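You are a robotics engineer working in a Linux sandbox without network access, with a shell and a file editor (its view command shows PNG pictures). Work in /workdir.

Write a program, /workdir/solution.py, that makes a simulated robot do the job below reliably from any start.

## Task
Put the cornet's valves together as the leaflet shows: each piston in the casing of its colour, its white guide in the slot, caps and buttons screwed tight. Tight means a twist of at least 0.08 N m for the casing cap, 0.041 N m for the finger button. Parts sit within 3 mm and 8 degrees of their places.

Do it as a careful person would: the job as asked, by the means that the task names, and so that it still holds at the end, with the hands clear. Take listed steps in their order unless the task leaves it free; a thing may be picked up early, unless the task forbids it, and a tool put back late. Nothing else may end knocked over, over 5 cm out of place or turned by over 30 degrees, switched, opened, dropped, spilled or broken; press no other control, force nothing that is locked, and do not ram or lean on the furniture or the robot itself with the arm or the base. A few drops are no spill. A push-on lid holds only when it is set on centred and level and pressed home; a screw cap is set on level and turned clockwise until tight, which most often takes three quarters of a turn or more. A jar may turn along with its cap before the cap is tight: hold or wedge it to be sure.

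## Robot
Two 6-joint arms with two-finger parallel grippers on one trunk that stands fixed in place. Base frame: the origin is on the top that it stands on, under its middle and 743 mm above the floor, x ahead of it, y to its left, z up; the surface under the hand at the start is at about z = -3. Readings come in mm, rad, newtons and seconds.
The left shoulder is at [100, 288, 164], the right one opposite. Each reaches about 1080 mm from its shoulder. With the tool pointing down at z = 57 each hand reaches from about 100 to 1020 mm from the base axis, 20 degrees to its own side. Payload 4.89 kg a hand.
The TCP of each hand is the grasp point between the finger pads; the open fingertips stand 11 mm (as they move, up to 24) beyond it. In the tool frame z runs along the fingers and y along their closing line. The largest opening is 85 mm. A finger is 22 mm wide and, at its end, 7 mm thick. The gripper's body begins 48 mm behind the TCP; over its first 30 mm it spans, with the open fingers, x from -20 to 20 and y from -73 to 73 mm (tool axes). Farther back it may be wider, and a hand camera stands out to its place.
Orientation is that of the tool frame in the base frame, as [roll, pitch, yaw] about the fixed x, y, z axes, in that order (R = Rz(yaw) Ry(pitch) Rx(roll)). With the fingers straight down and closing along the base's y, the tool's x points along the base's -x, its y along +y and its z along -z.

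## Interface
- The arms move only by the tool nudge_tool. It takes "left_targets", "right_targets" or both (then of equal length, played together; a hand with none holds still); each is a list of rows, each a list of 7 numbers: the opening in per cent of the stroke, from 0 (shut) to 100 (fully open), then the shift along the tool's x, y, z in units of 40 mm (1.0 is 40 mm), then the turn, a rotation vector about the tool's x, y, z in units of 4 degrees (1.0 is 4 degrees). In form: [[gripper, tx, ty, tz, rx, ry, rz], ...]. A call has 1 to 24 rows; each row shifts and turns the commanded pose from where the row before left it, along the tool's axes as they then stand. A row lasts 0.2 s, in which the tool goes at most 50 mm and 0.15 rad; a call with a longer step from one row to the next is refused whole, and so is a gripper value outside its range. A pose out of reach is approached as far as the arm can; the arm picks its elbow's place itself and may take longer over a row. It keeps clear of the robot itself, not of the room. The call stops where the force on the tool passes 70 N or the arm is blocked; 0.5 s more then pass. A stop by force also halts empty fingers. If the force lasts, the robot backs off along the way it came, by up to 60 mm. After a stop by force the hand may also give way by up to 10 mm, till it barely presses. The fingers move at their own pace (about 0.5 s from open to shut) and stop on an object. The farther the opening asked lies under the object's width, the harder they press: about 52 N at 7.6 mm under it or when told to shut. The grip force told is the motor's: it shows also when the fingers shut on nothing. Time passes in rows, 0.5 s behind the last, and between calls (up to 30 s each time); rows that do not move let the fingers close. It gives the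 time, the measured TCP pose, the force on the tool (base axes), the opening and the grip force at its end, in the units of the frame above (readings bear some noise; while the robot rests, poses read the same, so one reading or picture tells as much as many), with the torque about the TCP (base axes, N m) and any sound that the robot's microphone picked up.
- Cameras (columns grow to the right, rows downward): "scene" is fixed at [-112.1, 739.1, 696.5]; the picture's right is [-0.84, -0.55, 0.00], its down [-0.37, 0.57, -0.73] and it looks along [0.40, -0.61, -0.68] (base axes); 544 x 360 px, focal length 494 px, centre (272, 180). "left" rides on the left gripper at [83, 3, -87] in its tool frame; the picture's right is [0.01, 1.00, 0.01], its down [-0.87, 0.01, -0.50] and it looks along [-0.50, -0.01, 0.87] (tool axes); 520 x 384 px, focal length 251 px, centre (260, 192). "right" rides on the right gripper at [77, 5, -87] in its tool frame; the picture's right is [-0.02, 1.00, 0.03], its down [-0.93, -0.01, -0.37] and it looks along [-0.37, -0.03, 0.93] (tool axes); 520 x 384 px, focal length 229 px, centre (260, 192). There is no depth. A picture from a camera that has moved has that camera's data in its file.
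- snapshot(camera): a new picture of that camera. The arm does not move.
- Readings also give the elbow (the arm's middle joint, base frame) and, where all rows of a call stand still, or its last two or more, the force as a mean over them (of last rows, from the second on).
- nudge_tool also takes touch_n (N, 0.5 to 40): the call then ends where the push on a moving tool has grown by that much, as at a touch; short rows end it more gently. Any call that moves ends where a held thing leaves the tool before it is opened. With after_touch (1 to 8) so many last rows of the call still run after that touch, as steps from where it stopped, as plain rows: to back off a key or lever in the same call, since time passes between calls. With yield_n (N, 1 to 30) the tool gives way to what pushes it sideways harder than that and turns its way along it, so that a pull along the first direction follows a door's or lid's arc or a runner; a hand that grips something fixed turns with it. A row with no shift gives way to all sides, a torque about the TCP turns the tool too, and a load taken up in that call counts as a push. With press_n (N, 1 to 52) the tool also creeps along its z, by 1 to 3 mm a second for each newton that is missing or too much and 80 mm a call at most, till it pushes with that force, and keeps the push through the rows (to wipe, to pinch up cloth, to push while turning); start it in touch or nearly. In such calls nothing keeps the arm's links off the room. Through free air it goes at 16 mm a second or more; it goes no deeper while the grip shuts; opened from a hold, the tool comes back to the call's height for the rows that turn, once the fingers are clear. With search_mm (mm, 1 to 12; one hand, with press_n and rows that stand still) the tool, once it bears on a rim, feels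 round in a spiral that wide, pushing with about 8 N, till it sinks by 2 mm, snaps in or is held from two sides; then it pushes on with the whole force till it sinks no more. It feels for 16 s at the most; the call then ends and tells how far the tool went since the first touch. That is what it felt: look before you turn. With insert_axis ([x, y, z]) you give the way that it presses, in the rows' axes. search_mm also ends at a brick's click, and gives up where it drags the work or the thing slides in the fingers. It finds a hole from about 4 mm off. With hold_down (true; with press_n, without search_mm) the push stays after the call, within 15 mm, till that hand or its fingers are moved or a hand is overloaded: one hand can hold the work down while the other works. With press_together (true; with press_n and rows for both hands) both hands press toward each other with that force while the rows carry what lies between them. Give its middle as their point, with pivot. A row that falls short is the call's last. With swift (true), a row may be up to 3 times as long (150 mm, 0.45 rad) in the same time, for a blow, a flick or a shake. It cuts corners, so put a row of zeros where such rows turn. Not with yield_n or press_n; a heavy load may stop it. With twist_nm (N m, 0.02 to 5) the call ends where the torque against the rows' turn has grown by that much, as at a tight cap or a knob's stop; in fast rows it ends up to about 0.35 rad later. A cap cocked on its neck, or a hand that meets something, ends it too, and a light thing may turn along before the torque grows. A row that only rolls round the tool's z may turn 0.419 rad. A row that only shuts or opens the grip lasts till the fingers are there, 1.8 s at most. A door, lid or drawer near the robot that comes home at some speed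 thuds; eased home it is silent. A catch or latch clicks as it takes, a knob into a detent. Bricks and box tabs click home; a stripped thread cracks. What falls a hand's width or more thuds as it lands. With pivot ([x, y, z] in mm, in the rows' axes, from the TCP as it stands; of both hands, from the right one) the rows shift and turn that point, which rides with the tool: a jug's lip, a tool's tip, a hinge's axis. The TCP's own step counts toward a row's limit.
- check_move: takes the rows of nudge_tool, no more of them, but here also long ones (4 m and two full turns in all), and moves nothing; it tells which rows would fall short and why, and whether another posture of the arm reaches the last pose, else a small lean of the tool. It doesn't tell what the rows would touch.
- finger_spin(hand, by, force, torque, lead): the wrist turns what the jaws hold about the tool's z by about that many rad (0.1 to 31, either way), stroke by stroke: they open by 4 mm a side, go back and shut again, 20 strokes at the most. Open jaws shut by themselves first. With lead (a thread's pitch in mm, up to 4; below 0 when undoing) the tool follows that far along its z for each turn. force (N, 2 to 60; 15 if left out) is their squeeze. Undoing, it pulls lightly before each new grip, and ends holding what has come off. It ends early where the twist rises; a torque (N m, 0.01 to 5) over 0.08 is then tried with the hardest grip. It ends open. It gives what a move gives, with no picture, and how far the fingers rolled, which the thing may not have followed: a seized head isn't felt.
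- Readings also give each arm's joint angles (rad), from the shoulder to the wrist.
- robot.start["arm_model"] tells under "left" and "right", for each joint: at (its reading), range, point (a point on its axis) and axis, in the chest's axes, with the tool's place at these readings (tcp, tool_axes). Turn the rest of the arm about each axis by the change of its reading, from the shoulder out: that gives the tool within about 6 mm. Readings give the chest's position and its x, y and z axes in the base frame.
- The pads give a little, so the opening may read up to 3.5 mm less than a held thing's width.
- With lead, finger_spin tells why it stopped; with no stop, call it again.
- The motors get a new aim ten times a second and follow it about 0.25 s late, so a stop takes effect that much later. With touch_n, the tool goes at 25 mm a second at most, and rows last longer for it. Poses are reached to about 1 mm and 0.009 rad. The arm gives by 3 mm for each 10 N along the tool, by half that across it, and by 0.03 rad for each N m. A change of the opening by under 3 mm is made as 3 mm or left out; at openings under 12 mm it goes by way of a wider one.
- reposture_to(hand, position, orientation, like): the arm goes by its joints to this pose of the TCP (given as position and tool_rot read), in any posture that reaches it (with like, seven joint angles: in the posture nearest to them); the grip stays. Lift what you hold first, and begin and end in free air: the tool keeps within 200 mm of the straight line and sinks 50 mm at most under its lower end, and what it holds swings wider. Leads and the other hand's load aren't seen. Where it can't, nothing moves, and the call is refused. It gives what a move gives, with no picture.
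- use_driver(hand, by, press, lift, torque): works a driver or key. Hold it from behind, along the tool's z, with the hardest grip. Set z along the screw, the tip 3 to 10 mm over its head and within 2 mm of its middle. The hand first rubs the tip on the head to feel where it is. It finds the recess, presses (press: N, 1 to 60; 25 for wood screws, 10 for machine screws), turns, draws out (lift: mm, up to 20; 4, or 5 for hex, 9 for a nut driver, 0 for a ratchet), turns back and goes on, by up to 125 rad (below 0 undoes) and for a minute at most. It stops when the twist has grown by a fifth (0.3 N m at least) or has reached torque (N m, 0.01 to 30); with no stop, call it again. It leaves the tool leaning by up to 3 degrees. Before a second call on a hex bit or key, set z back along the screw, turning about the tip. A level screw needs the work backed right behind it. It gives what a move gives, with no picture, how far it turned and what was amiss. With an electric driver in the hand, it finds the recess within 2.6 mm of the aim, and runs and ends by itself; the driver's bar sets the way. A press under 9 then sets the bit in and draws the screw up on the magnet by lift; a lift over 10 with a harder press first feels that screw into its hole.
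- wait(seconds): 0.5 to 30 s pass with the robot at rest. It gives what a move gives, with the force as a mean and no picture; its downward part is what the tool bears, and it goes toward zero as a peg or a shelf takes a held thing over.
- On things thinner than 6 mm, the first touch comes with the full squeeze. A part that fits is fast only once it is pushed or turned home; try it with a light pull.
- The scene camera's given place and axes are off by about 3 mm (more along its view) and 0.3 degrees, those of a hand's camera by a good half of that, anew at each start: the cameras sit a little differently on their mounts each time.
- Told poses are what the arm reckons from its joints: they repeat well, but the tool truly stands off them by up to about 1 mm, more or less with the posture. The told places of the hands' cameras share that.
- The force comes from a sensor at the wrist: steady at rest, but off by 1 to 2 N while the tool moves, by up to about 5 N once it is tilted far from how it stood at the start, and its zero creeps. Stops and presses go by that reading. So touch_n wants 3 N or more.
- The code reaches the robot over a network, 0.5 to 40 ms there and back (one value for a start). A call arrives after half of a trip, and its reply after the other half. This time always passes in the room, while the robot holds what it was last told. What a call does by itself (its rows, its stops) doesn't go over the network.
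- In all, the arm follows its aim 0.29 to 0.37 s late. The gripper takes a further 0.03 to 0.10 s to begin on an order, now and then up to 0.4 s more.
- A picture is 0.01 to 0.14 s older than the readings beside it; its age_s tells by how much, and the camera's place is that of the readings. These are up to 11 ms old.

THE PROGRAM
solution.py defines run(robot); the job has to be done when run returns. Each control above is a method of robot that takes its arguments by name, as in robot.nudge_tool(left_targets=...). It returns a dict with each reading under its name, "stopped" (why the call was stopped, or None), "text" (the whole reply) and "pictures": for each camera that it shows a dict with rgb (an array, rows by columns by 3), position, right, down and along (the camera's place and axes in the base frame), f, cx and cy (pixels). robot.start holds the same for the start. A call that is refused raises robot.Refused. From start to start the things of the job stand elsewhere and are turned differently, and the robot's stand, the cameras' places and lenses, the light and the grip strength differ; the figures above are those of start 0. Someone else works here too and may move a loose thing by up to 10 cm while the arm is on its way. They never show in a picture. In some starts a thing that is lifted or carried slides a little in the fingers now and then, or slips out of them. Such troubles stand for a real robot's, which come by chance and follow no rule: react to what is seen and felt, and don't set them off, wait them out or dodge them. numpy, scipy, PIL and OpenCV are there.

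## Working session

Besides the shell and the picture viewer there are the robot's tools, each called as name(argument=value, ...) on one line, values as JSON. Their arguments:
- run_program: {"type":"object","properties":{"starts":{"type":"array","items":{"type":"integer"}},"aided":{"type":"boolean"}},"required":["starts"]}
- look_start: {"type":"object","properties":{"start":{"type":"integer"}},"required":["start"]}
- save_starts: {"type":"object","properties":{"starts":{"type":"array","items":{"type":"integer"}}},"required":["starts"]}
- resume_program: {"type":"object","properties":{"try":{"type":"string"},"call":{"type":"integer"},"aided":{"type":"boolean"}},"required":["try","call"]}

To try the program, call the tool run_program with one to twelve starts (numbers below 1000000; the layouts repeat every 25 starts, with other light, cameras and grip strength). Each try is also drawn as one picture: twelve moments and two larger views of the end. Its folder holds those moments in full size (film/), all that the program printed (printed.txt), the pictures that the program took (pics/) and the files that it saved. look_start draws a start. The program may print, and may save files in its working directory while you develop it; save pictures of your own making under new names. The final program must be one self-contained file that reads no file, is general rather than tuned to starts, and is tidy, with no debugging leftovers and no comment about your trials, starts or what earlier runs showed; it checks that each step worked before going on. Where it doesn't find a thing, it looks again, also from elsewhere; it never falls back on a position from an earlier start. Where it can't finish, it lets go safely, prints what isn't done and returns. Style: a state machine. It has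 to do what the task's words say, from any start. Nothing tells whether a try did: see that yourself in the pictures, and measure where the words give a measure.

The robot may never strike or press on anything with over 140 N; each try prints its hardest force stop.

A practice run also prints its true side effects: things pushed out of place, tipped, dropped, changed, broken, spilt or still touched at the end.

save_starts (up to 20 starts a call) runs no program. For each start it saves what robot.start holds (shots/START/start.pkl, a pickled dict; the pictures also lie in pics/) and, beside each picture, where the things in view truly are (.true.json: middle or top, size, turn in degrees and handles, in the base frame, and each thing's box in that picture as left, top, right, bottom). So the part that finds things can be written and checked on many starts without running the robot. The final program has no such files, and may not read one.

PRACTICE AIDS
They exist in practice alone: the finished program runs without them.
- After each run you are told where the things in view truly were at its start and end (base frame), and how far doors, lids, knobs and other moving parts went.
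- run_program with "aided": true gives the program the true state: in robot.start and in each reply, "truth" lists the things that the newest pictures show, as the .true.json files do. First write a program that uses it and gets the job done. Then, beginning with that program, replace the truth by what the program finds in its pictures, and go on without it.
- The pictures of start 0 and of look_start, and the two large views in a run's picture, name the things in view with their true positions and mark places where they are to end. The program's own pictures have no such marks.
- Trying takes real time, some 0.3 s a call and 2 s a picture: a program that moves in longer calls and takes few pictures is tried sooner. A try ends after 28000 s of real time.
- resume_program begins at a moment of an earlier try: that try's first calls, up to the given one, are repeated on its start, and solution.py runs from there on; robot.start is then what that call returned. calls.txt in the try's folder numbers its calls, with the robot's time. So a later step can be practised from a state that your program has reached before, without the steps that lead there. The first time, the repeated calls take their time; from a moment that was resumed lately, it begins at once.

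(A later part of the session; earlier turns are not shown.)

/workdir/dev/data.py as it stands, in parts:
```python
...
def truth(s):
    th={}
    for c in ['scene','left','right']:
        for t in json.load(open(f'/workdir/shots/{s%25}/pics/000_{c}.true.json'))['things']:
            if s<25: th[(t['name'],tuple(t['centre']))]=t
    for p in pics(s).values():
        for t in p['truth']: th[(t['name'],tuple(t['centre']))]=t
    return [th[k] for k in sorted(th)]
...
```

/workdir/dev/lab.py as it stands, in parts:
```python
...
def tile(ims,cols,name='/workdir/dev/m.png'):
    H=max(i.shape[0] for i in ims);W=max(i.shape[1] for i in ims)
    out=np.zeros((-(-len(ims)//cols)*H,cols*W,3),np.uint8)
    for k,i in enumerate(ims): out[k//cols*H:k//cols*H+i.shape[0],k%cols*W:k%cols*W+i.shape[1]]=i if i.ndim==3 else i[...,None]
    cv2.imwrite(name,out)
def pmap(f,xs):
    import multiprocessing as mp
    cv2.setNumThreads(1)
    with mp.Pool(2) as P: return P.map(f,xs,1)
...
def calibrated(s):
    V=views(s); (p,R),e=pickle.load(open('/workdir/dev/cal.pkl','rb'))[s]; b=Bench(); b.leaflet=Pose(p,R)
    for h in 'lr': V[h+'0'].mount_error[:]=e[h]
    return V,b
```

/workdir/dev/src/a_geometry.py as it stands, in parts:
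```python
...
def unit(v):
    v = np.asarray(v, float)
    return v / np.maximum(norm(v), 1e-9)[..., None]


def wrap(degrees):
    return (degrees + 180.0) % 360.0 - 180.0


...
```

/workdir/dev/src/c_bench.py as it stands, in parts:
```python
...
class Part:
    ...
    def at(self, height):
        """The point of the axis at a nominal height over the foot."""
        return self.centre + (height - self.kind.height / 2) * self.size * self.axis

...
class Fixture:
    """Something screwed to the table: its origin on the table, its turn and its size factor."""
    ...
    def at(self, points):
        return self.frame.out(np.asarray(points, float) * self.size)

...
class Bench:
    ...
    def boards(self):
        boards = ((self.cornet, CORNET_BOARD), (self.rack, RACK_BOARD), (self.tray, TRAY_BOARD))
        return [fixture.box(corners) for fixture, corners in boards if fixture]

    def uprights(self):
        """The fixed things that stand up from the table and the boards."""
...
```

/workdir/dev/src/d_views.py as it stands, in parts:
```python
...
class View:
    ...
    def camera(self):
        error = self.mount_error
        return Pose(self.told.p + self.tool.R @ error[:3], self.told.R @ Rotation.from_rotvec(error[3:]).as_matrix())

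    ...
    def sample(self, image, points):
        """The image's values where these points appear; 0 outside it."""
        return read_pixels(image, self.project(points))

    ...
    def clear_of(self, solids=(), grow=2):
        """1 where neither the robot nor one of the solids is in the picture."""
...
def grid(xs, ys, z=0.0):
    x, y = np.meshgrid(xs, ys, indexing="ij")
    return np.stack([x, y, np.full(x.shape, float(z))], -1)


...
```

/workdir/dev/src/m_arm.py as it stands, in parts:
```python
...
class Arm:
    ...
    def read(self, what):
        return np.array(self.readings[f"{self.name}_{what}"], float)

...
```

```bash
cd /workdir && cat dev/src/e_fixtures.py
```

```text
# ------------------------------------------------------------------------ finding the fixed things

def feature_points(views):
    """Places in the room of features that are recognised in two views."""
    sift, found, points = cv2.SIFT_create(), [], [np.zeros((0, 3))]
    for view in views:
        grey = cv2.normalize(view.shade, None, 0, 255, cv2.NORM_MINMAX, cv2.CV_8U)
        spots, looks = sift.detectAndCompute(grey, view.clear_of().astype(np.uint8))
        if len(spots) > 2:
            sights = np.c_[(cv2.KeyPoint_convert(spots) - view.middle) / view.focal, np.ones(len(spots))]
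            found.append((view.camera.p, unit(sights) @ view.camera.R.T, looks))
    for (eye_a, rays_a, looks_a), (eye_b, rays_b, looks_b) in itertools.combinations(found, 2):
        pairs = [(best.queryIdx, best.trainIdx) for best, second in cv2.BFMatcher().knnMatch(looks_a, looks_b, 2)
                 if best.distance < 0.8 * second.distance]
        if pairs:
            a, b = rays_a[[i for i, _ in pairs]], rays_b[[j for _, j in pairs]]
            normal = np.cross(a, b)
            depth = dot(np.cross(eye_b - eye_a, b), normal) / np.maximum(dot(normal, normal), 1e-9)
            meet = (np.abs(unit(normal) @ (eye_b - eye_a)) < 5) & (norm(normal) > 0.2) & (depth > 60) & (depth < 700)
            points.append((eye_a + depth[:, None] * a)[meet])
    return np.concatenate(points)


def find_leaflet(views, level):
    """The pose of the leaflet's face, or None: the leaning plane with most features, and the sheet's outline in it."""
    points = feature_points(views)
    points = points[points[:, 2] > level + 25]
    if len(points) < 30:
        return None
    a, b, c = points[np.random.default_rng(0).integers(len(points), size=(3, 2000))]
    backs = unit(np.cross(b - a, c - a))
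    backs *= -np.sign(backs[:, 2:])
    on_plane = (np.abs(backs @ points.T - dot(backs, a)[:, None]) < 6) & (np.abs(backs[:, 2:] + 0.5) < 0.3)
    points = points[on_plane[np.argmax(on_plane.sum(1))]]
    if len(points) < 25:
        return None
    back = np.linalg.svd(points - points.mean(0), full_matrices=False)[2][2]
    back *= -np.sign(back[2])
    left = unit(np.cross(UP, back))
    up, half = np.cross(back, left), np.array(LEAFLET_HALF)
    middle = points.mean(0)
    face = Pose(middle + (half[1] - (middle[2] - level) / up[2]) * up, np.stack([left, up, back], 1))
    span = np.percentile(face.into(points)[:, 0], (4, 96))
    shifts = np.arange(span[1] - half[0] - 10, span[0] + half[0] + 10, 2.0)
    if not len(shifts):
        return None
    contrast = 0
    for side in (-half[0], half[0]):
        line = face.out(grid(shifts + side, np.linspace(-140, 140, 30)))
        seen = 0
        for view in views:
            colour, clear = blur(np.dstack([view.shade, 2 * view.tint]), 1), view.clear_of()
            jump = norm(view.sample(colour, line + 3 * left) - view.sample(colour, line - 3 * left))
            seen = seen + view.sample(clear, line)[..., None] * np.dstack([np.minimum(jump, 0.3), np.ones(jump.shape)])
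        contrast = contrast + seen[..., 0].sum(1) / (seen[..., 1].sum(1) + 5)
    return face.shifted(shifts[np.argmax(contrast)] * left)


def match_print(views, leaflet):
    """Spots of the leaflet's print matched between views: spot numbers, view numbers and pixels."""
    sheet = leaflet.out(grid(np.arange(-205, 205), np.arange(-143, 143)))
    flats, usable = [], []
    for view in views:
        flat = view.sample(view.shade, sheet)
        flats.append(blur(flat, 1.2) - blur(flat, 5))
        facing = dot(unit(sheet - view.camera.p), leaflet.R[:, 2]) > 0.3
        clear = (view.sample(view.clear_of(), sheet) > 0.99) & facing
        usable.append(cv2.erode(clear.astype(np.uint8), np.ones((39, 39)), borderValue=0) > 0)
    count = np.sum(usable, 0)
    mean = (np.sum(np.multiply(flats, usable), 0) / np.maximum(count, 1)).astype(np.float32)
    spots = cv2.goodFeaturesToTrack(mean, 150, 0.03, 12, mask=(count > 2).astype(np.uint8), blockSize=9)
    matches = []
    for spot, (column, row) in enumerate([] if spots is None else spots[:, 0].astype(int)):
        seen_in = [i for i in range(len(views)) if usable[i][row, column]]
        nearest = min(seen_in, key=lambda i: norm(views[i].camera.p - sheet[row, column]))
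        patch = flats[nearest][row - 10:row + 11, column - 10:column + 11]
        found = []
        for i in seen_in:
            likeness = cv2.matchTemplate(flats[i][row - 19:row + 20, column - 19:column + 20], patch, cv2.TM_CCOEFF_NORMED)
            a, b = np.unravel_index(likeness.argmax(), likeness.shape)
            if likeness[a, b] > 0.85 and 0 < a < 18 and 0 < b < 18:
                shift = np.array([a, b]) - 9 + peak_offset(likeness[a - 1:a + 2, b - 1:b + 2])
                found.append((spot, i, views[i].project(sheet[row, column] + leaflet.R[:, :2] @ shift)))
        matches += found if len(found) > 2 else []
    return matches


def peak_offset(c):
    """Where the top of a 3 x 3 patch lies, from its middle."""
    mixed = (c[2, 2] + c[0, 0] - c[2, 0] - c[0, 2]) / 4
    curve = [[c[2, 1] + c[0, 1] - 2 * c[1, 1], mixed], [mixed, c[1, 2] + c[1, 0] - 2 * c[1, 1]]]
    return np.clip(-np.linalg.pinv(curve) @ [c[2, 1] - c[0, 1], c[1, 2] - c[1, 0]] / 2, -1, 1)


def calibrate_camera(views, leaflet):
    """Finds the mount error of the views' camera from the leaflet's print. Gives the refined leaflet, or None."""
    mount_error, scale = views[0].mount_error, np.array([2, 2, 2, 0.004, 0.004, 0.004])
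    for _ in range(3):
        matches = match_print(views, leaflet)
        if len(matches) < 40:
            return None
        spots, seen_in, pixels = (np.array(column) for column in zip(*matches))
        spots = np.unique(spots, return_inverse=True)[1]
        sights = unit(np.c_[(pixels - views[0].middle) / views[0].focal, np.ones(len(pixels))])

        def triangulate(error):
            mount_error[:] = error * scale
            cameras = Pose.stack([view.camera for view in views])[seen_in]
            rays = np.einsum("nij,nj->ni", cameras.R, sights)
            aside = np.eye(3) - rays[:, :, None] * rays[:, None]
            normal, right = np.zeros((spots.max() + 1, 3, 3)), np.zeros((spots.max() + 1, 3, 1))
            np.add.at(normal, spots, aside)
            np.add.at(right, spots, aside @ cameras.p[..., None])
            points = np.linalg.solve(normal, right)[..., 0]
            ways = unit(points[spots] - cameras.p)
            return points, np.r_[np.einsum("nij,nj->ni", aside, ways).ravel() * views[0].focal, 0.3 * error]

        fit = least_squares(lambda error: triangulate(error)[1], mount_error / scale, loss="soft_l1", f_scale=0.2)
        local = leaflet.into(triangulate(fit.x)[0])
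        plane = least_squares(lambda c: local[:, 2] - c[0] - local[:, :2] @ c[1:], np.zeros(3), loss="cauchy").x
        leaflet = Pose(leaflet.out(plane[0] * UP), leaflet.R @ Rotation.from_rotvec([plane[2], -plane[1], 0]).as_matrix())
    return leaflet


BENCH_AREA = ((-40, -560), (660, 560))


def wood_map(view, bench):
    """How much warmer than the table each pixel is, from 0 to 1, times its weight; and that weight."""
    clear = view.clear_of(bench.uprights())
    spots = grid(*(np.arange(low, high, 12) for low, high in zip(*BENCH_AREA)), bench.level)
    warmth = view.tint @ np.float32([1, 0.25])
    on_table = view.sample(warmth, spots)[view.sample(clear, spots) > 0.99]
    if len(on_table) < 50:
        return np.zeros((*clear.shape, 2), np.float32)
    limit = max(np.median(on_table) + 0.1, 0.04)
    return np.dstack([np.clip((warmth - limit) / 0.1 + 0.5, 0, 1) * clear, clear])


def mean_over(views, maps, points, doubt=0.3):
    """The weighted mean over the views of maps that hold (value times weight, weight)."""
    seen = sum(view.sample(image, points) for view, image in zip(views, maps))
    return seen[..., 0] / (seen[..., 1] + doubt)


def find_boards(views, bench):
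    """Puts the cornet, the piston rack and the tray on the bench. Tells whether they were found."""
    maps = [wood_map(view, bench) for view in views]
    spots = grid(*(np.arange(low, high, 3) for low, high in zip(*BENCH_AREA)), bench.level + 8)
    wood = cv2.morphologyEx((mean_over(views, maps, spots) > 0.65).astype(np.uint8), cv2.MORPH_OPEN, disc(1))
    cores, count = ndimage.label(cv2.erode(ndimage.binary_fill_holes(wood).astype(np.uint8), disc(10), borderValue=0))
    boards = []
    for label in range(1, count + 1):
        corners = cv2.boxPoints(cv2.minAreaRect(spots[cores == label][:, :2].astype(np.float32))).astype(float)
        short, long = sorted((corners[1] - corners[0], corners[2] - corners[1]), key=norm)
        if 30 < norm(short) < 110 and norm(long) > 80:
            boards.append((norm(long) + 63, np.r_[corners.mean(0), bench.level], float(bearing(long))))
    if len(boards) < 3:
        return False
    (length, middle, lie), *others = sorted(boards, key=lambda board: -board[0])[:3]
    size = length / (2 * CORNET_BOARD[1][1])
    tubing = np.concatenate(CORNET_TUBES)[:, :3]
    block = grid(np.arange(-75, 76, 10), (-12, 12), RACK_BLOCK[1][2] - 3)
    bench.cornet = max((Fixture(middle, wrap(lie + yaw), size) for yaw in (-90, 90)),
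                       key=lambda cornet: mean_over(views, maps, cornet.at(tubing)).mean())
    racks = [(Fixture(middle - turn(UP, lie + yaw) @ (np.mean(RACK_BOARD, 0) * [size, size, 0]), wrap(lie + yaw), size), i)
             for i, (_, middle, lie) in enumerate(others) for yaw in (0, 180)]
    bench.rack, i = max(racks, key=lambda rack: sum(colour_strengths(views, rack[0].at((x, 0, RACK_FLOOR + 55))).max()
                                                    for x in (-RACK_PITCH, 0, RACK_PITCH)) + mean_over(views, maps, rack[0].at(block)).mean())
    bench.tray = Fixture(others[1 - i][1], others[1 - i][2])
    for band in (8, 3, 1.5):
        maps = [wood_map(view, bench) for view in views]
        bench.cornet = fit_board(views, maps, bench.cornet, CORNET_BOARD, band, True)
        bench.level = bench.cornet.origin[2]
        for name, corners, size in (("rack", RACK_BOARD, bench.size), ("tray", TRAY_BOARD, 1.0)):
            board = getattr(bench, name)
            board = Fixture(np.r_[board.origin[:2], bench.level], board.yaw, size)
            setattr(bench, name, fit_board(views, maps, board, corners, band, False))
    return True


def fit_board(views, maps, board, corners, band, any_size):
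    """Moves a board till its outline parts wood from table in all views."""
    edge, outward = border(*corners, 14)

    def score(rows):
        frames, inner, outer = Pose(rows[:, :3], turn(UP, rows[:, 3])), 0, 0
        ways = outward @ np.swapaxes(frames.R, 1, 2)
        for view, wood in zip(views, maps):
            far_side = dot(board.frame.into(view.camera.p) - edge * board.size, outward) < 0
            outline = frames.out((edge + np.outer(far_side, UP) * corners[1][2]) * rows[:, 4, None, None])
            inner, outer = inner + view.sample(wood, outline - band * ways), outer + view.sample(wood, outline + band * ways)
        return ((inner[..., 0] + 0.5) / (inner[..., 1] + 1) - (outer[..., 0] + 0.5) / (outer[..., 1] + 1)).mean(1)

    spread = band * np.array([0.7, 0.7, 0.5 * any_size, 0.25, 0.003 * any_size])
    best = maximise(score, [*board.origin, board.yaw, board.size], spread, 6, 120)[0]
    return Fixture(best[:3], best[3], best[4])


def colour_strengths(views, points):
    """How red, green and blue the place looks in most of the views that show it."""
    directions = unit([[0.95, 0.3], [-0.9, 0.4], [-0.3, -0.95]])
    strengths = [np.zeros(3)]
    for view in views:
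        tints = view.sample(view.tint, points).reshape(-1, 2)
        for tint in tints[view.sample(view.clear_of(), points).ravel() > 0.99]:
            strengths.append(min(norm(tint), 0.6) * (directions @ unit(tint) > 0.9))
    return np.percentile(strengths, 40, axis=0)
```

```bash
cd /workdir && cat dev/src/m_arm.py dev/e11.py dev/lab.py dev/data.py dev/fake.py dev/v.py
```

```text
# ---------------------------------------------------------------------------------- moving the arms

class Setback(Exception):
    """A step did not work out; the state machine goes on from what it then sees and feels."""


TRAVEL_MARGIN = 12.0
MAST = Box(BASE_FRAME, (-160, -35, 0), (35, 35, 1200))
TRAVEL_WEIGHTS = np.array([1.0, 1.0, 0.8, 0.5, 0.5, 0.15])


def parked(swing):
    """Joint angles with the upper arm upright and the hand high over the table."""
    return np.array([swing, 0.0, 1.0, 1.0, math.pi / 2, 0.0])


class Arm:
    """One arm with its gripper and camera. It keeps track of the commanded pose, which rows are relative to."""

    def __init__(self, robot, readings, bench, name):
        self.robot, self.readings, self.bench, self.name, self.side = robot, readings, bench, name, SIDES[name]
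        self.aim, self.opening = self.pose, min(self.gap, FULL_OPENING)
        self.other = None
        self.held = None        # the part in the fingers, in the tool frame
        self.mount_error = np.zeros(6)

    def read(self, what):
        return np.array(self.readings[f"{self.name}_{what}"], float)

    @property
    def pose(self):
        return Pose(self.read("position"), Rotation.from_euler("xyz", self.read("tool_rot")).as_matrix())

    @property
    def gap(self):
        return float(self.read("finger_gap"))

    @property
    def joints(self):
        return joint_angles(self.side, self.aim)

    def links(self):
        return arm_shape(self.side, self.joints)[1]

    def look(self):
        self.readings.update(self.robot.wait(seconds=0.8))
        picture = self.robot.snapshot(camera=self.name)["pictures"][self.name]
        arms = [Cone(a - r * unit(b - a), b + r * unit(b - a), r + 8) for arm in (self, self.other) for a, b, r in arm.links()[:3]]
        return View(picture, self.pose, min(self.gap, FULL_OPENING), self.mount_error, arms)

    # Plain moves

    def follow(self, path, opening=None, **limits):
        """Plays the poses, with one opening or one for each. Gives why it stopped early, or None."""
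        openings = np.broadcast_to(self.opening if opening is None else opening, len(path))
        for first in range(0, len(path), 24):
            rows = []
            for i in range(first, min(first + 24, len(path))):
                spin = Rotation.from_matrix(self.aim.R.T @ path.R[i]).as_rotvec()
                rows.append(np.r_[100 * openings[i] / FULL_OPENING, self.aim.into(path.p[i]) / 40, np.degrees(spin) / 4].tolist())
                self.aim, self.opening = path[i], float(openings[i])
            try:
                reply = self.robot.nudge_tool(**{f"{self.name}_targets": rows}, **limits)
            except self.robot.Refused as refusal:
                self.aim = self.pose
                raise Setback(f"a move was refused: {refusal}")
            self.readings.update(reply)
            if reply["stopped"] or norm(self.pose.p - self.aim.p) > 6 or np.abs(self.pose.R - self.aim.R).max() > 0.06:
                self.aim = self.pose
                return reply["stopped"] or "the arm fell short"
        return None

    def move(self, goal, step=20.0, opening=None, **limits):
        return self.follow(line_between(self.aim, goal, step), opening, **limits)

    def grip(self, opening):
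        self.follow(Pose.stack([self.aim] * 3), opening)

    def go(self, path):
        """Follows a path through free air."""
        stopped = self.follow(path, self.opening)
        if stopped:
            raise Setback(f"the {self.name} arm was stopped on its way: {stopped}")

    def fine_aim(self, goal, point):
        """The joints move in small steps. Gives the pose to ask for, near the goal, that places a point of the tool best."""
        now = joint_angles(self.side, self.pose)
        nearby = np.array(list(itertools.product((-1, 0, 1), (-1, 0, 1), (-1, 0, 1), range(-2, 3), range(-2, 3), (0,))))
        steps = (np.rint((joint_angles(self.side, goal) - now) / JOINT_STEP) + nearby) * JOINT_STEP
        poses = arm_shape(self.side, now + steps)[0]
        miss = norm((poses.out(point) - goal.out(point)) * [1, 1, 0.3]) ** 2 + (60 * norm(poses.R[..., 2] - goal.R[:, 2])) ** 2
        return arm_shape(self.side, self.joints + steps[np.argmin(miss)])[0]

    # Room to move

    def hand(self, opening, held=None):
        return np.concatenate([hand_spheres(opening)] + ([held.spheres()] if held else []))

    def body(self, joints, hand):
        """Centres and radii of spheres round the hand, the wrist and the rest of the arm."""
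        tool, links = arm_shape(self.side, joints)
        wrist = np.concatenate([beads(*link, 4) for link in links[5:]], -2)
        rest = np.concatenate([beads(*link, count) for link, count in zip(links[1:5], (4, 9, 3, 9))], -2)
        return (tool.out(hand[:, :3]), hand[:, 3]), (wrist[..., :3], wrist[..., 3] + 8), (rest[..., :3], rest[..., 3])

    def can_stand(self, joints, hand):
        """Which of these postures keep the joints in range and the arm off the robot and the bench."""
        fine = ((joints > JOINT_LOW) & (joints < JOINT_HIGH)).all(-1)
        if fine.any():
            groups = self.body(joints[fine], hand)
            spare = [(MAST.distance(centres) - radii).min(-1) - 22 for centres, radii in groups]
            for (centres, radii), (start, end, radius) in itertools.product(groups[:2], arm_shape(self.side, joints[fine])[1][:3]):
                spare.append((distance_to_segment(centres, start[:, None], end[:, None]) - radii - radius).min(-1) - 27)
            solids = self.bench.solids()
            spare += [(distance_to(solids, centres, 70.0) - radii).min(-1) - 6 for centres, radii in groups[1:]]
            fine[fine] = np.min(spare, 0) > 0
        return fine

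    def passes(self, joints, hand, links):
        """Which of these postures keep clear of these links of the other arm."""
        gaps = [(distance_to_segment(centres, start, end) - radii - radius).min(-1)
                for centres, radii in self.body(joints, hand) for start, end, radius in links]
        return np.min(gaps, 0) > 32

    @staticmethod
    def clearance(poses, hand, solids):
        return (distance_to(solids, poses.out(hand[:, :3]), 60.0) - hand[:, 3]).min(-1)

    def sweep(self, start, end):
        """Joint angles from start to end, about a row apart."""
        count = 1
        while True:
            joints = np.linspace(start, end, count + 1)
            poses = arm_shape(self.side, joints)[0]
            turns = Rotation.from_matrix(np.swapaxes(poses.R[:-1], 1, 2) @ poses.R[1:]).magnitude()
            excess = max(norm(np.diff(poses.p, axis=0)).max() / 36, turns.max() / 0.13)
            if excess <= 1:
                return joints
            count = math.ceil(count * excess)

    def route(self, goal):
        """A free way to these joint angles through a small roadmap whose edges are checked when needed, or None."""
        hand, solids = self.hand(min(self.gap, FULL_OPENING), self.held), self.bench.solids()
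        ends = arm_shape(self.side, np.array([self.joints, goal]))[0]
        rng = np.random.default_rng(0)
        stops = [ends] + [ends.shifted(rise * UP) for rise in (30, 70, 130, 200, 280, 360)] + [ends.backed(50), ends.backed(120)]
        stops.append(Pose(rng.uniform((180, -400, 240), (600, 400, 480), (30, 3)), tool_axes(rng.uniform(-120, 120, 30))))
        stops = Pose.stack(stops)
        nodes, margins = joint_angles(self.side, stops), self.clearance(stops, hand, solids)
        usable = self.can_stand(nodes, hand) & (margins > TRAVEL_MARGIN)
        usable[usable] = self.passes(nodes[usable], hand, self.other.links())
        cramped, usable[:2] = not usable[0], True
        nodes, margins = nodes[usable], np.minimum(margins[usable] - 1.5, TRAVEL_MARGIN)
        costs, checked = norm((nodes[:, None] - nodes) * TRAVEL_WEIGHTS) + 0.05, set()

        def is_free(a, b):
            joints = np.linspace(nodes[a], nodes[b], 3 * len(self.sweep(nodes[a], nodes[b])))[1:]
            under_way = joints[norm((joints - nodes[0]) * TRAVEL_WEIGHTS) > 0.06 * cramped]
            return (self.clearance(arm_shape(self.side, joints)[0], hand, solids).min() > min(margins[a], margins[b])
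                    and self.can_stand(under_way, hand).all() and self.passes(under_way, hand, self.other.links()).all())

        for _ in range(150):
            before, chain = dijkstra(costs, indices=1, return_predecessors=True)[1], [0]
            while chain[-1] != 1:
                if before[chain[-1]] < 0:
                    return None
                chain.append(before[chain[-1]])
            for a, b in zip(chain, chain[1:]):
                if (a, b) not in checked and not is_free(a, b):
                    costs[a, b] = costs[b, a] = 0
                    break
                checked.add((a, b))
            else:
                return arm_shape(self.side, np.concatenate([self.sweep(nodes[a], nodes[b])[1:] for a, b in zip(chain, chain[1:])]))[0]
        return None

    def robot_agrees(self, path):
        """Asks the robot whether it reaches the path, thinned to one call."""
        rows, last = [], self.aim
        for i in np.unique(np.linspace(0, len(path) - 1, 24).round().astype(int)):
            spin = np.degrees(Rotation.from_matrix(last.R.T @ path.R[i]).as_rotvec())
            rows.append(np.r_[100 * self.opening / FULL_OPENING, last.into(path.p[i]) / 40, spin / 4].tolist())
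            last = path[i]
        try:
            return "fall short" not in self.robot.check_move(**{f"{self.name}_targets": rows})["text"]
        except self.robot.Refused:
            return False

    def park(self, suits=lambda links: True):
        """Lifts the arm out of the way, to a posture whose links suit. Tells whether there was one."""
        for swing in (0.0, -0.3, 0.3, -0.7, 0.7, -1.1, -1.5, 1.1, 1.5):
            joints = parked(swing)
            if not suits(arm_shape(self.side, joints)[1]) or not self.can_stand(joints[None], self.hand(self.opening))[0]:
                continue
            if np.abs(joints - self.joints).max() < 0.02:
                return True
            path = self.route(joints)
            if path is not None and self.robot_agrees(path):
                self.go(path)
                return True
        return False

    def travel(self, goal, then=None):
        """Goes to the goal, from where the poses 'then' have to be in reach too. Tells whether there was a way."""
        onward = Pose.stack([goal] if then is None else [goal, then])
        joints, hand = joint_angles(self.side, onward), self.hand(min(self.gap, FULL_OPENING), self.held)
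        if not self.can_stand(joints, hand).all():
            return False
        if self.other.aim.p[2] < 500 or not self.passes(joints, hand, self.other.links()).all():
            if not self.other.park(lambda links: self.passes(joints, hand, links).all()):
                return False
        path = self.route(joints[0])
        if path is None or not self.robot_agrees(Pose.stack([path, onward])):
            return False
        self.go(path)
        return True

import pickle
# x, y, z of the TCP and yaw, pitch of the left hand; mirrored for the right one
SURVEY = ((300, 170, 290, -35, 35), (340, 10, 290, 15, 45), (340, 60, 320, -5, 15), (350, 80, 310, -170, 0), (130, 140, 305, -150, 0),
          (230, 50, 280, 0, 0), (200, 170, 280, 110, 0), (330, 280, 305, 60, 0), (500, 280, 320, 30, 0),
          (400, 280, 320, -130, 0), (280, 265, 300, -70, 10))
def dump(v): return dict(pic=dict(rgb=v.rgb,position=v.told.p,right=v.told.R[:,0],down=v.told.R[:,1],along=v.told.R[:,2],f=v.focal,cx=v.middle[0]+.5,cy=v.middle[1]+.5),tool=(v.tool.p,v.tool.R),opening=v.opening,arms=[(a.start,a.start+a.axis*a.length,a.radius) for a in v.arms])
def run(robot):
    rd=dict(robot.start); b=Bench(); L,R=[Arm(robot,rd,b,n) for n in SIDES]; L.other,R.other=R,L; out={}
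    print(L.joints[0].round(2),R.joints[0].round(2))
    for a in (R,L):
        for i,(x,y,z,yaw,pitch) in enumerate(SURVEY):
            if a.travel(Pose(np.array([x,y*a.side,z],float),tool_axes(yaw*a.side,pitch))): out[a.name[0]+str(i)]=dump(a.look())
            else: print('no way',a.name,i)
    pickle.dump(out,open('survey.pkl','wb'))
import sys,glob,pickle,time,os
sys.path.insert(0,'/workdir/dev')
import data
for f in sorted(glob.glob('/workdir/dev/src/*.py')): exec(compile(open(f).read(),f,'exec'))
np.set_printoptions(suppress=True,linewidth=200,precision=2)
def old_views(s):
    err={h:np.zeros(6) for h in 'lr'}; out={}
    for n,p in data.pics(s).items():
        if n=='sc': continue
        side=1 if n[0]=='l' else -1; T=Pose(p['tcp'],p['R']); O=Pose(np.array([520,-290.*side,400]),tool_axes(0))
        arms=[Cone(a-r*unit(b-a),b+r*unit(b-a),r+8) for sd,t in((side,T),(-side,O)) for a,b,r in arm_shape(sd,joint_angles(sd,t))[1][:3]]
        out[n]=View(p,T,p['gap'],err[n[0]],arms)
    return out
def tile(ims,cols,name='/workdir/dev/m.png'):
    H=max(i.shape[0] for i in ims);W=max(i.shape[1] for i in ims)
    out=np.zeros((-(-len(ims)//cols)*H,cols*W,3),np.uint8)
    for k,i in enumerate(ims): out[k//cols*H:k//cols*H+i.shape[0],k%cols*W:k%cols*W+i.shape[1]]=i if i.ndim==3 else i[...,None]
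    cv2.imwrite(name,out)
def pmap(f,xs):
    import multiprocessing as mp
    cv2.setNumThreads(1)
    with mp.Pool(2) as P: return P.map(f,xs,1)
def undump(d,err): return View(d['pic'],Pose(*d['tool']),d['opening'],err,[Cone(*a) for a in d['arms']])
def views(s):
    fs=sorted(glob.glob(f'/workdir/runs/*_start{s}/survey.pkl'))
    if not fs: return old_views(s)
    err={h:np.zeros(6) for h in 'lr'}
    return {n:undump(d,err[n[0]]) for n,d in pickle.load(open(fs[-1],'rb')).items()}
def calibrated(s):
    V=views(s); (p,R),e=pickle.load(open('/workdir/dev/cal.pkl','rb'))[s]; b=Bench(); b.leaflet=Pose(p,R)
    for h in 'lr': V[h+'0'].mount_error[:]=e[h]
    return V,b
import pickle,glob,json,numpy as np,os
def rdir(s): return (glob.glob(f'/workdir/runs/00[789]_start{s}'))[0]
def pics(s):
    return {os.path.basename(f)[:-4]:pickle.load(open(f,'rb')) for f in sorted(glob.glob(rdir(s)+'/*.pkl'))}
def truth(s):
    th={}
    for c in ['scene','left','right']:
        for t in json.load(open(f'/workdir/shots/{s%25}/pics/000_{c}.true.json'))['things']:
            if s<25: th[(t['name'],tuple(t['centre']))]=t
    for p in pics(s).values():
        for t in p['truth']: th[(t['name'],tuple(t['centre']))]=t
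    return [th[k] for k in sorted(th)]
if __name__=='__main__':
    for s in list(range(25))+[28]:
        T=truth(s); o=f'{s}:'
        for n in('valve spring','casing cap','finger button'):
            o+=' | '+n.split()[1][0].upper()+' '+' '.join('(%d,%d,%d)'%(*t['centre'][:2],t['foot_top_z'][0])+('T%d'%t['tilt'] if t['tilt'] else '') for t in T if t['name']==n)
        print(o)
class Fake:
    class Refused(Exception): pass
    def __init__(s,st): s.start=pickle.load(open(f'/workdir/shots/{st}/start.pkl','rb')); s.d=dict(s.start); s.rows=0
    def nudge_tool(s,**kw):
        for h in SIDES:
            if h+'_targets' in kw:
                p=np.array(s.d[h+'_position']);R=Rotation.from_euler('xyz',s.d[h+'_tool_rot'])
                for r in kw[h+'_targets']: p=p+R.apply(r[1:4])*40; R=R*Rotation.from_rotvec(np.radians(r[4:])*4); s.rows+=1
                s.d[h+'_position']=p; s.d[h+'_tool_rot']=R.as_euler('xyz'); s.d[h+'_finger_gap']=r[0]*.85
        return s.d
    def check_move(s,**kw): return dict(text='ok')
    def snapshot(s,camera): return s.start
import sys,pickle,cv2,numpy as np,glob
# v.py scale cols files...
sc=float(sys.argv[1]); cols=int(sys.argv[2]); ims=[]
for f in sys.argv[3:]:
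    crop=None
    if '@' in f: f,c=f.split('@'); crop=list(map(int,c.split(',')))
    im=pickle.load(open(f,'rb'))['rgb'][:,:,::-1] if f.endswith('pkl') else cv2.imread(f)
    if crop: im=im[crop[1]:crop[1]+crop[3],crop[0]:crop[0]+crop[2]]
    im=cv2.resize(im,None,fx=sc,fy=sc,interpolation=cv2.INTER_CUBIC if sc>1 else cv2.INTER_AREA)
    cv2.putText(im,f.split('/')[-1][:-4],(3,14),0,0.5,(0,255,255),1); ims.append(im)
H=max(i.shape[0] for i in ims);W=max(i.shape[1] for i in ims)
rows=-(-len(ims)//cols); out=np.zeros((rows*H,cols*W,3),np.uint8)
for k,i in enumerate(ims): out[k//cols*H:k//cols*H+i.shape[0],k%cols*W:k%cols*W+i.shape[1]]=i
cv2.imwrite('/workdir/dev/m.png',out)
```

```bash
cd /workdir && cat dev/layouts.txt && ls runs | tail -30 && ls dev && python dev/v.py 1 2 start0/pics/000_scene.png start0/pics/000_right.png start0/pics/000_left.png && python -c "
import sys; sys.path.insert(0,'dev'); import data
for t in data.truth(5): print(t)"
```

```text
0: | S (288,321,6) (365,354,6) (381,183,-3) | C (91,96,-3) (299,188,-3) (345,101,-3) | B (90,-99,-3) (168,-165,5) (345,-57,-3)
1: | S (141,-39,-6) (171,16,-6) (347,-32,-6) | C (150,-127,-6) (195,-252,2) (269,-392,-6) | B (245,-301,2) (255,-251,2) (421,-281,-6)
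2: | S (240,339,-1) (291,-43,-1) (327,83,-1) | C (88,-69,-1) (380,53,-1) (487,-402,-1) | B (146,-167,-2)T90 (318,-346,7) (373,-427,-1)
3: | S (69,182,-4) (167,496,-4) (295,99,-4) | C (60,-246,-4) (164,-335,-4) (196,-193,4) | B (69,-146,-4) (263,24,-6)T90 (317,-257,-7)T90
4: | S (93,-3,-2) (140,3,-2) (322,151,-2) | C (164,-157,-2) (345,-334,-2) (385,-146,-2) | B (137,-251,-2) (338,-115,-2) (375,-80,-2)
5: | S (116,4,-8) (283,263,0) (335,426,-8) | C (124,-97,-8) (230,-339,0) (348,-218,-10)T25 | B (332,-104,-8) (432,-207,-8) (438,-362,-8)T180
6: | S (331,147,-10) (372,429,-10) (392,35,-10) | C (224,-189,-2) (305,-37,-10) (374,-93,-10) | B (99,-113,-10) (165,-139,-10) (331,-90,-10)
7: | S (41,221,-5) (384,14,-5) (480,222,-5) | C (268,-386,-5) (298,-264,3) (391,-123,-5) | B (154,-277,-5) (245,-220,3) (379,-47,-5)
8: | S (305,113,-10) (319,-20,-10) (479,228,-10) | C (53,-133,-10) (106,-43,-10) (267,-307,-2) | B (136,-175,-10) (214,-316,-2) (400,-435,-10)
9: | S (122,84,-7) (346,114,-7) (370,443,-7) | C (81,-63,-7) (146,-338,-7) (321,-388,-7) | B (284,-201,0)T90 (304,38,-7) (380,-116,-7)
10: | S (51,283,-8) (112,44,-8) (123,165,-8) | C (271,-310,0) (281,-420,-8) (531,-334,-8) | B (307,-392,-8) (318,-35,-8) (349,-248,0)
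11: | S (25,257,-2) (111,71,-2) (362,41,-2) | C (6,-215,-2) (149,-295,6) (350,-292,-2) | B (63,-291,-2) (223,-293,6) (263,-199,6)
12: | S (343,142,-7) (364,-104,-7) (384,113,-7) | C (51,-240,-7) (112,-133,-7) (379,-194,-7) | B (155,-236,-7)T180 (307,-325,1) (319,-420,-7)
13: | S (115,66,-7) (157,345,-7) (258,474,-7) | C (103,-113,-7) (198,-266,1) (386,-180,-7) | B (137,-266,-7) (160,57,-7) (163,-40,-7)
14: | S (130,26,-8) (330,55,-8) (386,157,-8) | C (313,-237,-9)T24 (345,-47,-8) (404,-8,-8) | B (163,-262,-8)T180 (334,-111,-8) (362,-275,0)
15: | S (106,-30,-10) (361,33,-10) (404,340,-10) | C (144,-121,-10) (387,-173,-10) (439,-75,-10) | B (149,-148,-10)T180 (172,-286,-10) (353,-271,-2)
16: | S (83,284,0) (92,-48,0) (328,-40,0) | C (358,-106,0) (385,-236,0) (390,-16,0) | B (146,-231,0) (190,-337,8) (280,-275,0)
17: | S (166,236,8) (258,399,0) (351,-114,0) | C (77,-234,0) (149,-79,0) (384,-310,8) | B (127,-98,0) (196,57,12) (393,-366,8)
18: | S (115,294,-8) (404,136,-8) (480,314,-8) | C (128,-265,-8) (368,-450,-8) (560,-308,-8) | B (242,-294,0) (309,-316,0) (388,-396,-8)
19: | S (88,168,-8) (224,147,-8) (315,332,-8) | C (268,-329,0) (359,-167,-8) (364,-469,-8) | B (288,-131,-8) (326,-80,-8) (361,-205,-8)
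20: | S (411,226,-10) (429,132,-10) (434,342,-10) | C (129,48,-10) (186,-192,-2) (410,-268,-10) | B (137,-146,-10) (179,-312,-2) (355,-201,-10)
21: | S (200,325,1) (225,370,-7) (383,57,-7) | C (126,-288,-7) (331,35,-7) (445,-264,-7) | B (256,-210,-7)T180 (257,-401,-7) (347,-389,-7)
22: | S (272,140,-2) (324,365,-2) (330,96,-2) | C (189,-490,-2) (304,10,-2) (319,-268,-3)T25 | B (100,-202,-2) (278,-312,6) (361,-280,-2)
23: | S (125,92,-8) (163,175,-8) (258,458,-8) | C (124,-3,-8) (156,-142,-8) (483,-311,-8) | B (125,-230,-8) (290,-264,-4)T90 (358,31,-8)
24: | S (218,399,-10)T90 (340,-36,-7) (394,300,-7) | C (188,-184,-9)T27 (397,-46,-7) (418,-185,-7) | B (152,-242,-7) (233,-52,5) (333,-346,-7)
28: | S (69,182,-4) (167,496,-4) (295,99,-4) | C (60,-246,-4) (164,-335,-4) (196,-193,4) | B (69,-146,-4) (278,-4,-4)T180 (316,-257,-7)T90
008_start23
009_start24
009_start28
010_start1
011_start1
012_start1
013_start1
014_start1
015_start1
016_start1
017_start1
018_start1
019_start1
020_start1
021_start1
022_start0
022_start1
022_start10
022_start11
022_start2
022_start3
022_start4
022_start5
022_start6
022_start7
022_start8
022_start9
023_start4
023_start5
023_start7
ba.py
boards.pkl
cal.pkl
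data.py
e1.py
e10.py
e11.py
e2.py
e3.py
e4.py
e5.py
e6.py
e7.py
e8.py
e9.py
fake.py
geo.py
kin.py
lab.py
layouts.txt
m.png
mos.py
overlay.py
src
t.py
t_ba.py
t_boards.py
tab.py
tab2.py
v.py
xlib.py
{'name': 'blue piston', 'centre': [338.0, 310.0, 54.0], 'size': [18.0, 20.0, 100.0], 'yaw': -67.0, 'tilt': 0, 'foot_top_z': [5.0, 104.0]}
{'name': 'casing cap', 'centre': [124.0, -97.0, -3.0], 'size': [27.0, 27.0, 11.0], 'yaw': -121.0, 'tilt': 0, 'foot_top_z': [-8.0, 2.0]}
{'name': 'casing cap', 'centre': [230.0, -339.0, 5.0], 'size': [27.0, 27.0, 11.0], 'yaw': -77.0, 'tilt': 0, 'foot_top_z': [0.0, 10.0]}
{'name': 'casing cap', 'centre': [348.0, -218.0, 2.0], 'size': [27.0, 27.0, 11.0], 'yaw': -66.0, 'tilt': 25, 'foot_top_z': [-10.0, 14.0]}
{'name': 'earplug case', 'centre': [851.0, 464.0, 2.0], 'size': [63.0, 38.0, 20.0], 'yaw': 163.0, 'tilt': 0, 'foot_top_z': [-8.0, 12.0]}
{'name': 'finger button', 'centre': [332.0, -104.0, -1.0], 'size': [18.0, 18.0, 15.0], 'yaw': -74.0, 'tilt': 0, 'foot_top_z': [-8.0, 7.0]}
{'name': 'finger button', 'centre': [432.0, -207.0, -1.0], 'size': [18.0, 18.0, 15.0], 'yaw': -150.0, 'tilt': 0, 'foot_top_z': [-8.0, 7.0]}
{'name': 'finger button', 'centre': [438.0, -362.0, -1.0], 'size': [18.0, 18.0, 15.0], 'yaw': 39.0, 'tilt': 180, 'foot_top_z': [-8.0, 7.0]}
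{'name': 'green piston', 'centre': [220.0, 305.0, 54.0], 'size': [18.0, 20.0, 100.0], 'yaw': -137.0, 'tilt': 0, 'foot_top_z': [5.0, 104.0]}
{'name': 'leaflet', 'centre': [564.0, 125.0, 124.0], 'size': [420.0, 193.0, 265.0], 'yaw': -84.0, 'tilt': 0, 'foot_top_z': [-8.0, 257.0]}
{'name': 'pick tin', 'centre': [779.0, 570.0, 1.0], 'size': [58.0, 42.0, 18.0], 'yaw': -77.0, 'tilt': 0, 'foot_top_z': [-8.0, 10.0]}
{'name': 'red piston', 'centre': [279.0, 307.0, 54.0], 'size': [18.0, 20.0, 100.0], 'yaw': -52.0, 'tilt': 0, 'foot_top_z': [5.0, 104.0]}
{'name': 'valve spring', 'centre': [116.0, 4.0, 11.0], 'size': [16.0, 16.0, 38.0], 'yaw': 49.0, 'tilt': 0, 'foot_top_z': [-8.0, 30.0]}
{'name': 'valve spring', 'centre': [283.0, 263.0, 19.0], 'size': [16.0, 16.0, 38.0], 'yaw': -63.0, 'tilt': 0, 'foot_top_z': [0.0, 39.0]}
{'name': 'valve spring', 'centre': [335.0, 426.0, 11.0], 'size': [16.0, 16.0, 38.0], 'yaw': -67.0, 'tilt': 0, 'foot_top_z': [-8.0, 30.0]}
```

View /workdir/dev/m.png

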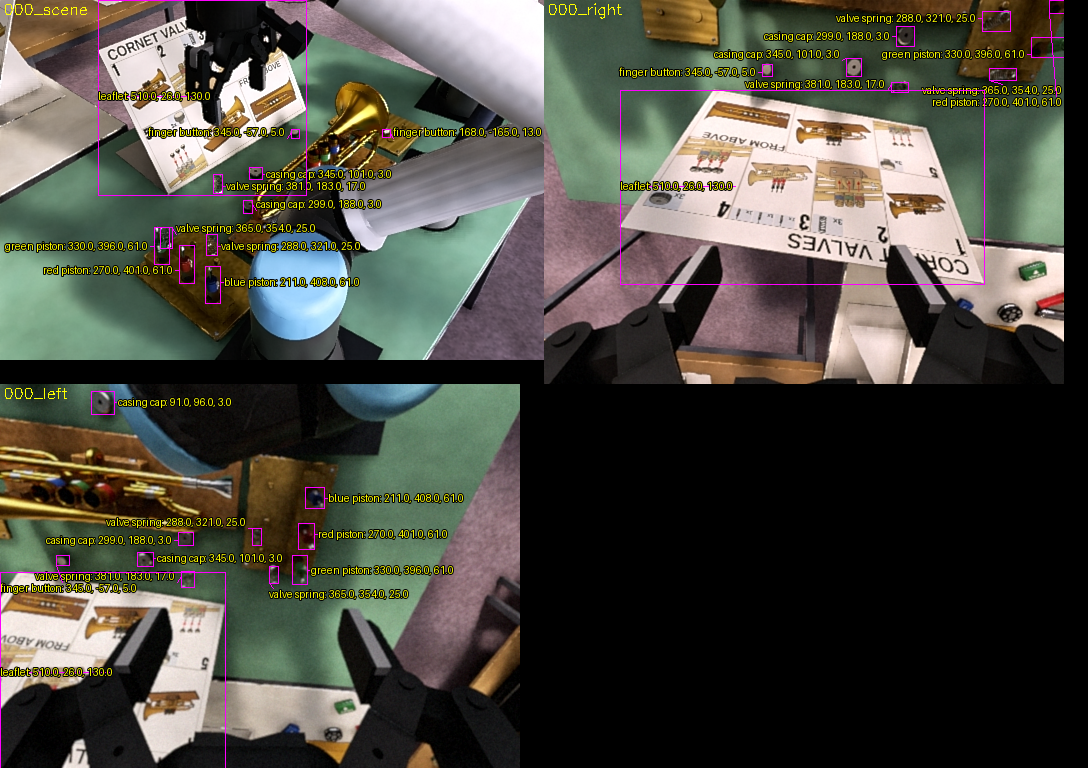

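```bash
cd /workdir && cat dev/t.py; echo ------; cat dev/t_boards.py; echo -----; cat dev/t_ba.py
```

```text
exec(open('dev/lab.py').read())
C=[]
for s in range(12):
    V,b=calibrated(s)
    for h in 'lr':
        vs=[v for n,v in V.items() if n[0]==h]
        g=[np.dstack(np.gradient(blur(np.sqrt(v.rgb.mean(-1)),0.7))[::-1]) for v in vs]; g=[x/np.sqrt(norm(x)+1e-3)[...,None] for x in g]
        T=np.mean([np.dstack([x[...,0]**2,2*x[...,0]*x[...,1],x[...,1]**2]) for x in g],0).astype(np.float32)
        C.append((s,h,vs[8],T))
def outline(m):
    x,a,b,c,d=m; q=np.array([(x,42.5+a,c),(x,42.5+b,c),(x,42.5+b,d),(x,42.5+a,d)]); P=[];D=[]
    for sg in(1,-1):
        for i in range(4):
            u,w=q[i]*[1,sg,1],q[(i+1)%4]*[1,sg,1]; P.append(np.linspace(u,w,10)[1:-1]); D.append(np.tile(unit(w-u),(8,1)))
    return np.concatenate(P),np.concatenate(D)
def sc(v,T,P,D):
    uv=v.project(v.tool.out(P)); t=unit(v.project(v.tool.out(P+D))-uv); n=t[...,::-1]*[1,-1]; G=read_pixels(T,uv)
    return (G[...,0]*n[...,0]**2+G[...,1]*n[...,0]*n[...,1]+G[...,2]*n[...,1]**2)
def total(rows):
    O=[outline(m) for m in rows]; P=np.array([o[0] for o in O]); return sum(sc(v,T,P-sh[i],O[0][1]).mean(1) for i,(s,h,v,T) in enumerate(C))
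m=[11,1.5,7.3,-26.5,9.5]; sh=np.zeros((24,3))
for it in range(3):
    P,D=outline(m)
    sh=np.array([maximise(lambda r:sc(v,T,P-r[:,None],D).mean(1),[0,0,0],[1.5,1,2],10,400)[0] for s,h,v,T in C])
    m,_=maximise(total,m,[0,.2,.2,.3,.3],8,100); print(m,sh.mean(0),sh.std(0))
for (s,h,v,T),d in zip(C,sh): print(s,h,v.mount_error[:3].round(1),d.round(1),v.opening,end=' | ' if h=='l' else '\n')
ims=[]
for i in (3,11,14):
    s,h,v,T=C[i]; im=cv2.resize(np.clip((T[...,0]+T[...,2])*130,0,255).astype(np.uint8),None,fx=5,fy=5,interpolation=cv2.INTER_CUBIC); im=cv2.cvtColor(im,cv2.COLOR_GRAY2BGR)
    uv=v.project(v.tool.out(P-sh[i]))
    for p in uv: cv2.circle(im,tuple(map(int,np.rint((p+.5)*5-.5))),1,(0,0,255),-1)
    o=(uv.min(0)*5-40).astype(int); ims.append(im[o[1]:o[1]+480,o[0]:o[0]+420])
tile(ims,3)
------
exec(open('dev/lab.py').read())
def one(s):
    V,b=calibrated(s); t0=time.time(); T=data.truth(s)
    if not find_boards(list(V.values()),b): print(s,'none'); return
    P=sorted([t for t in T if 'piston' in t['name']],key=lambda t:t['centre'][0]); c=np.array([t['centre'] for t in P]); k=norm(c[2]-c[0])/110
    z0=min(t['foot_top_z'][0] for t in T if t['name'] in('casing cap','finger button','valve spring'))
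    print(s,'k %.3f/%.3f'%(b.size,k),'z %.1f/%d'%(b.level,z0),(b.rack.origin-c.mean(0))[:2].round(1),'yaw %.1f %.1f %.1f'%(b.cornet.yaw,b.rack.yaw,wrap(2*b.tray.yaw)/2),b.cornet.frame.into(b.rack.origin)[:2].round(),b.cornet.frame.into(b.tray.origin)[:2].round(),round(time.time()-t0,1))
    return s,[(f.origin,f.yaw,f.size) for f in(b.cornet,b.rack,b.tray)]
r=pmap(one,list(range(25))+[28]); pickle.dump(dict(filter(None,r)),open('dev/boards.pkl','wb'))
-----
exec(open('dev/lab.py').read())
def ba(views,matches,free):
    me=views[0].mount_error; scale=np.array([2,2,2,.004,.004,.004,.02,.05,2,2])*free
    spots, seen_in, pixels = (np.array(column) for column in zip(*matches)); spots = np.unique(spots, return_inverse=True)[1]
    def tri(w):
        q=w*scale; me[:]=q[:6]; n=(pixels-views[0].middle-q[8:])/views[0].focal/(1+q[6]); n=n*(1+q[7]*dot(n,n)[:,None]); sights=unit(np.c_[n,np.ones(len(n))])
        cameras = Pose.stack([view.camera for view in views])[seen_in]; rays = np.einsum("nij,nj->ni", cameras.R, sights)
        aside = np.eye(3) - rays[:, :, None] * rays[:, None]; normal, right = np.zeros((spots.max() + 1, 3, 3)), np.zeros((spots.max() + 1, 3, 1))
        np.add.at(normal, spots, aside); np.add.at(right, spots, aside @ cameras.p[..., None]); points = np.linalg.solve(normal, right)[..., 0]
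        return np.r_[np.einsum("nij,nj->ni", aside, unit(points[spots] - cameras.p)).ravel() * views[0].focal, 0.3 * w]
    r=least_squares(tri,np.zeros(10),loss='soft_l1',f_scale=.2); q=r.x*scale
    return '%s f%.1f%% k%.3f r%.3f'%(q[:3].round(1),q[6]*100,q[7],np.median(abs(r.fun))*1.48)
def one(s):
    V,b=calibrated(s)
    for h in 'lr':
        vs=[v for n,v in V.items() if n[0]==h]; m=match_print(vs,b.leaflet)
        print(s,h,round(vs[0].focal),' | '.join(ba(vs,m,np.array(f)) for f in([1]*6+[0]*4,[1]*8+[0]*2)))
pmap(one,[5,7,4])
```

```bash
cd /workdir && df -h . | tail -1 && free -g | head -2 && cat > dev/t.py <<'E'
exec(open('dev/lab.py').read())
B=pickle.load(open('dev/boards.pkl','rb'))
def one(s):
    V,b=calibrated(s); b.cornet,b.rack,b.tray=[Fixture(*f) for f in B[s]]; b.level=b.cornet.origin[2]
    t=Fixture(b.tray.origin,wrap(2*b.tray.yaw)/2); g=t.at(grid(np.arange(-100,100,.6),np.arange(-70,70,.6),9))
    acc=[]
    for v in V.values():
        w=v.sample(v.clear_of(b.uprights()),g)>.99; c=v.sample(v.rgb,g).astype(float); c[~w]=np.nan
        if unit(v.camera.p-t.origin)[2]>.8: acc.append(c)
    im=np.nan_to_num(np.nanmedian(acc,0)); im=np.clip(im*110/im.mean(),0,255).astype(np.uint8)[...,::-1].copy()
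    cv2.putText(im,'%d k%.2f y%.0f/%.0f'%(s,b.size,t.yaw,b.cornet.yaw),(3,14),0,.45,(255,255,0),1); return im
tile(pmap(one,range(10)),5)
E
OMP_NUM_THREADS=1 python -W ignore dev/t.py
```

```text
/dev/vda        252G  2.6G   79G   4% /
               total        used        free      shared  buff/cache   available
Mem:               3           0           3           0           0           3
```

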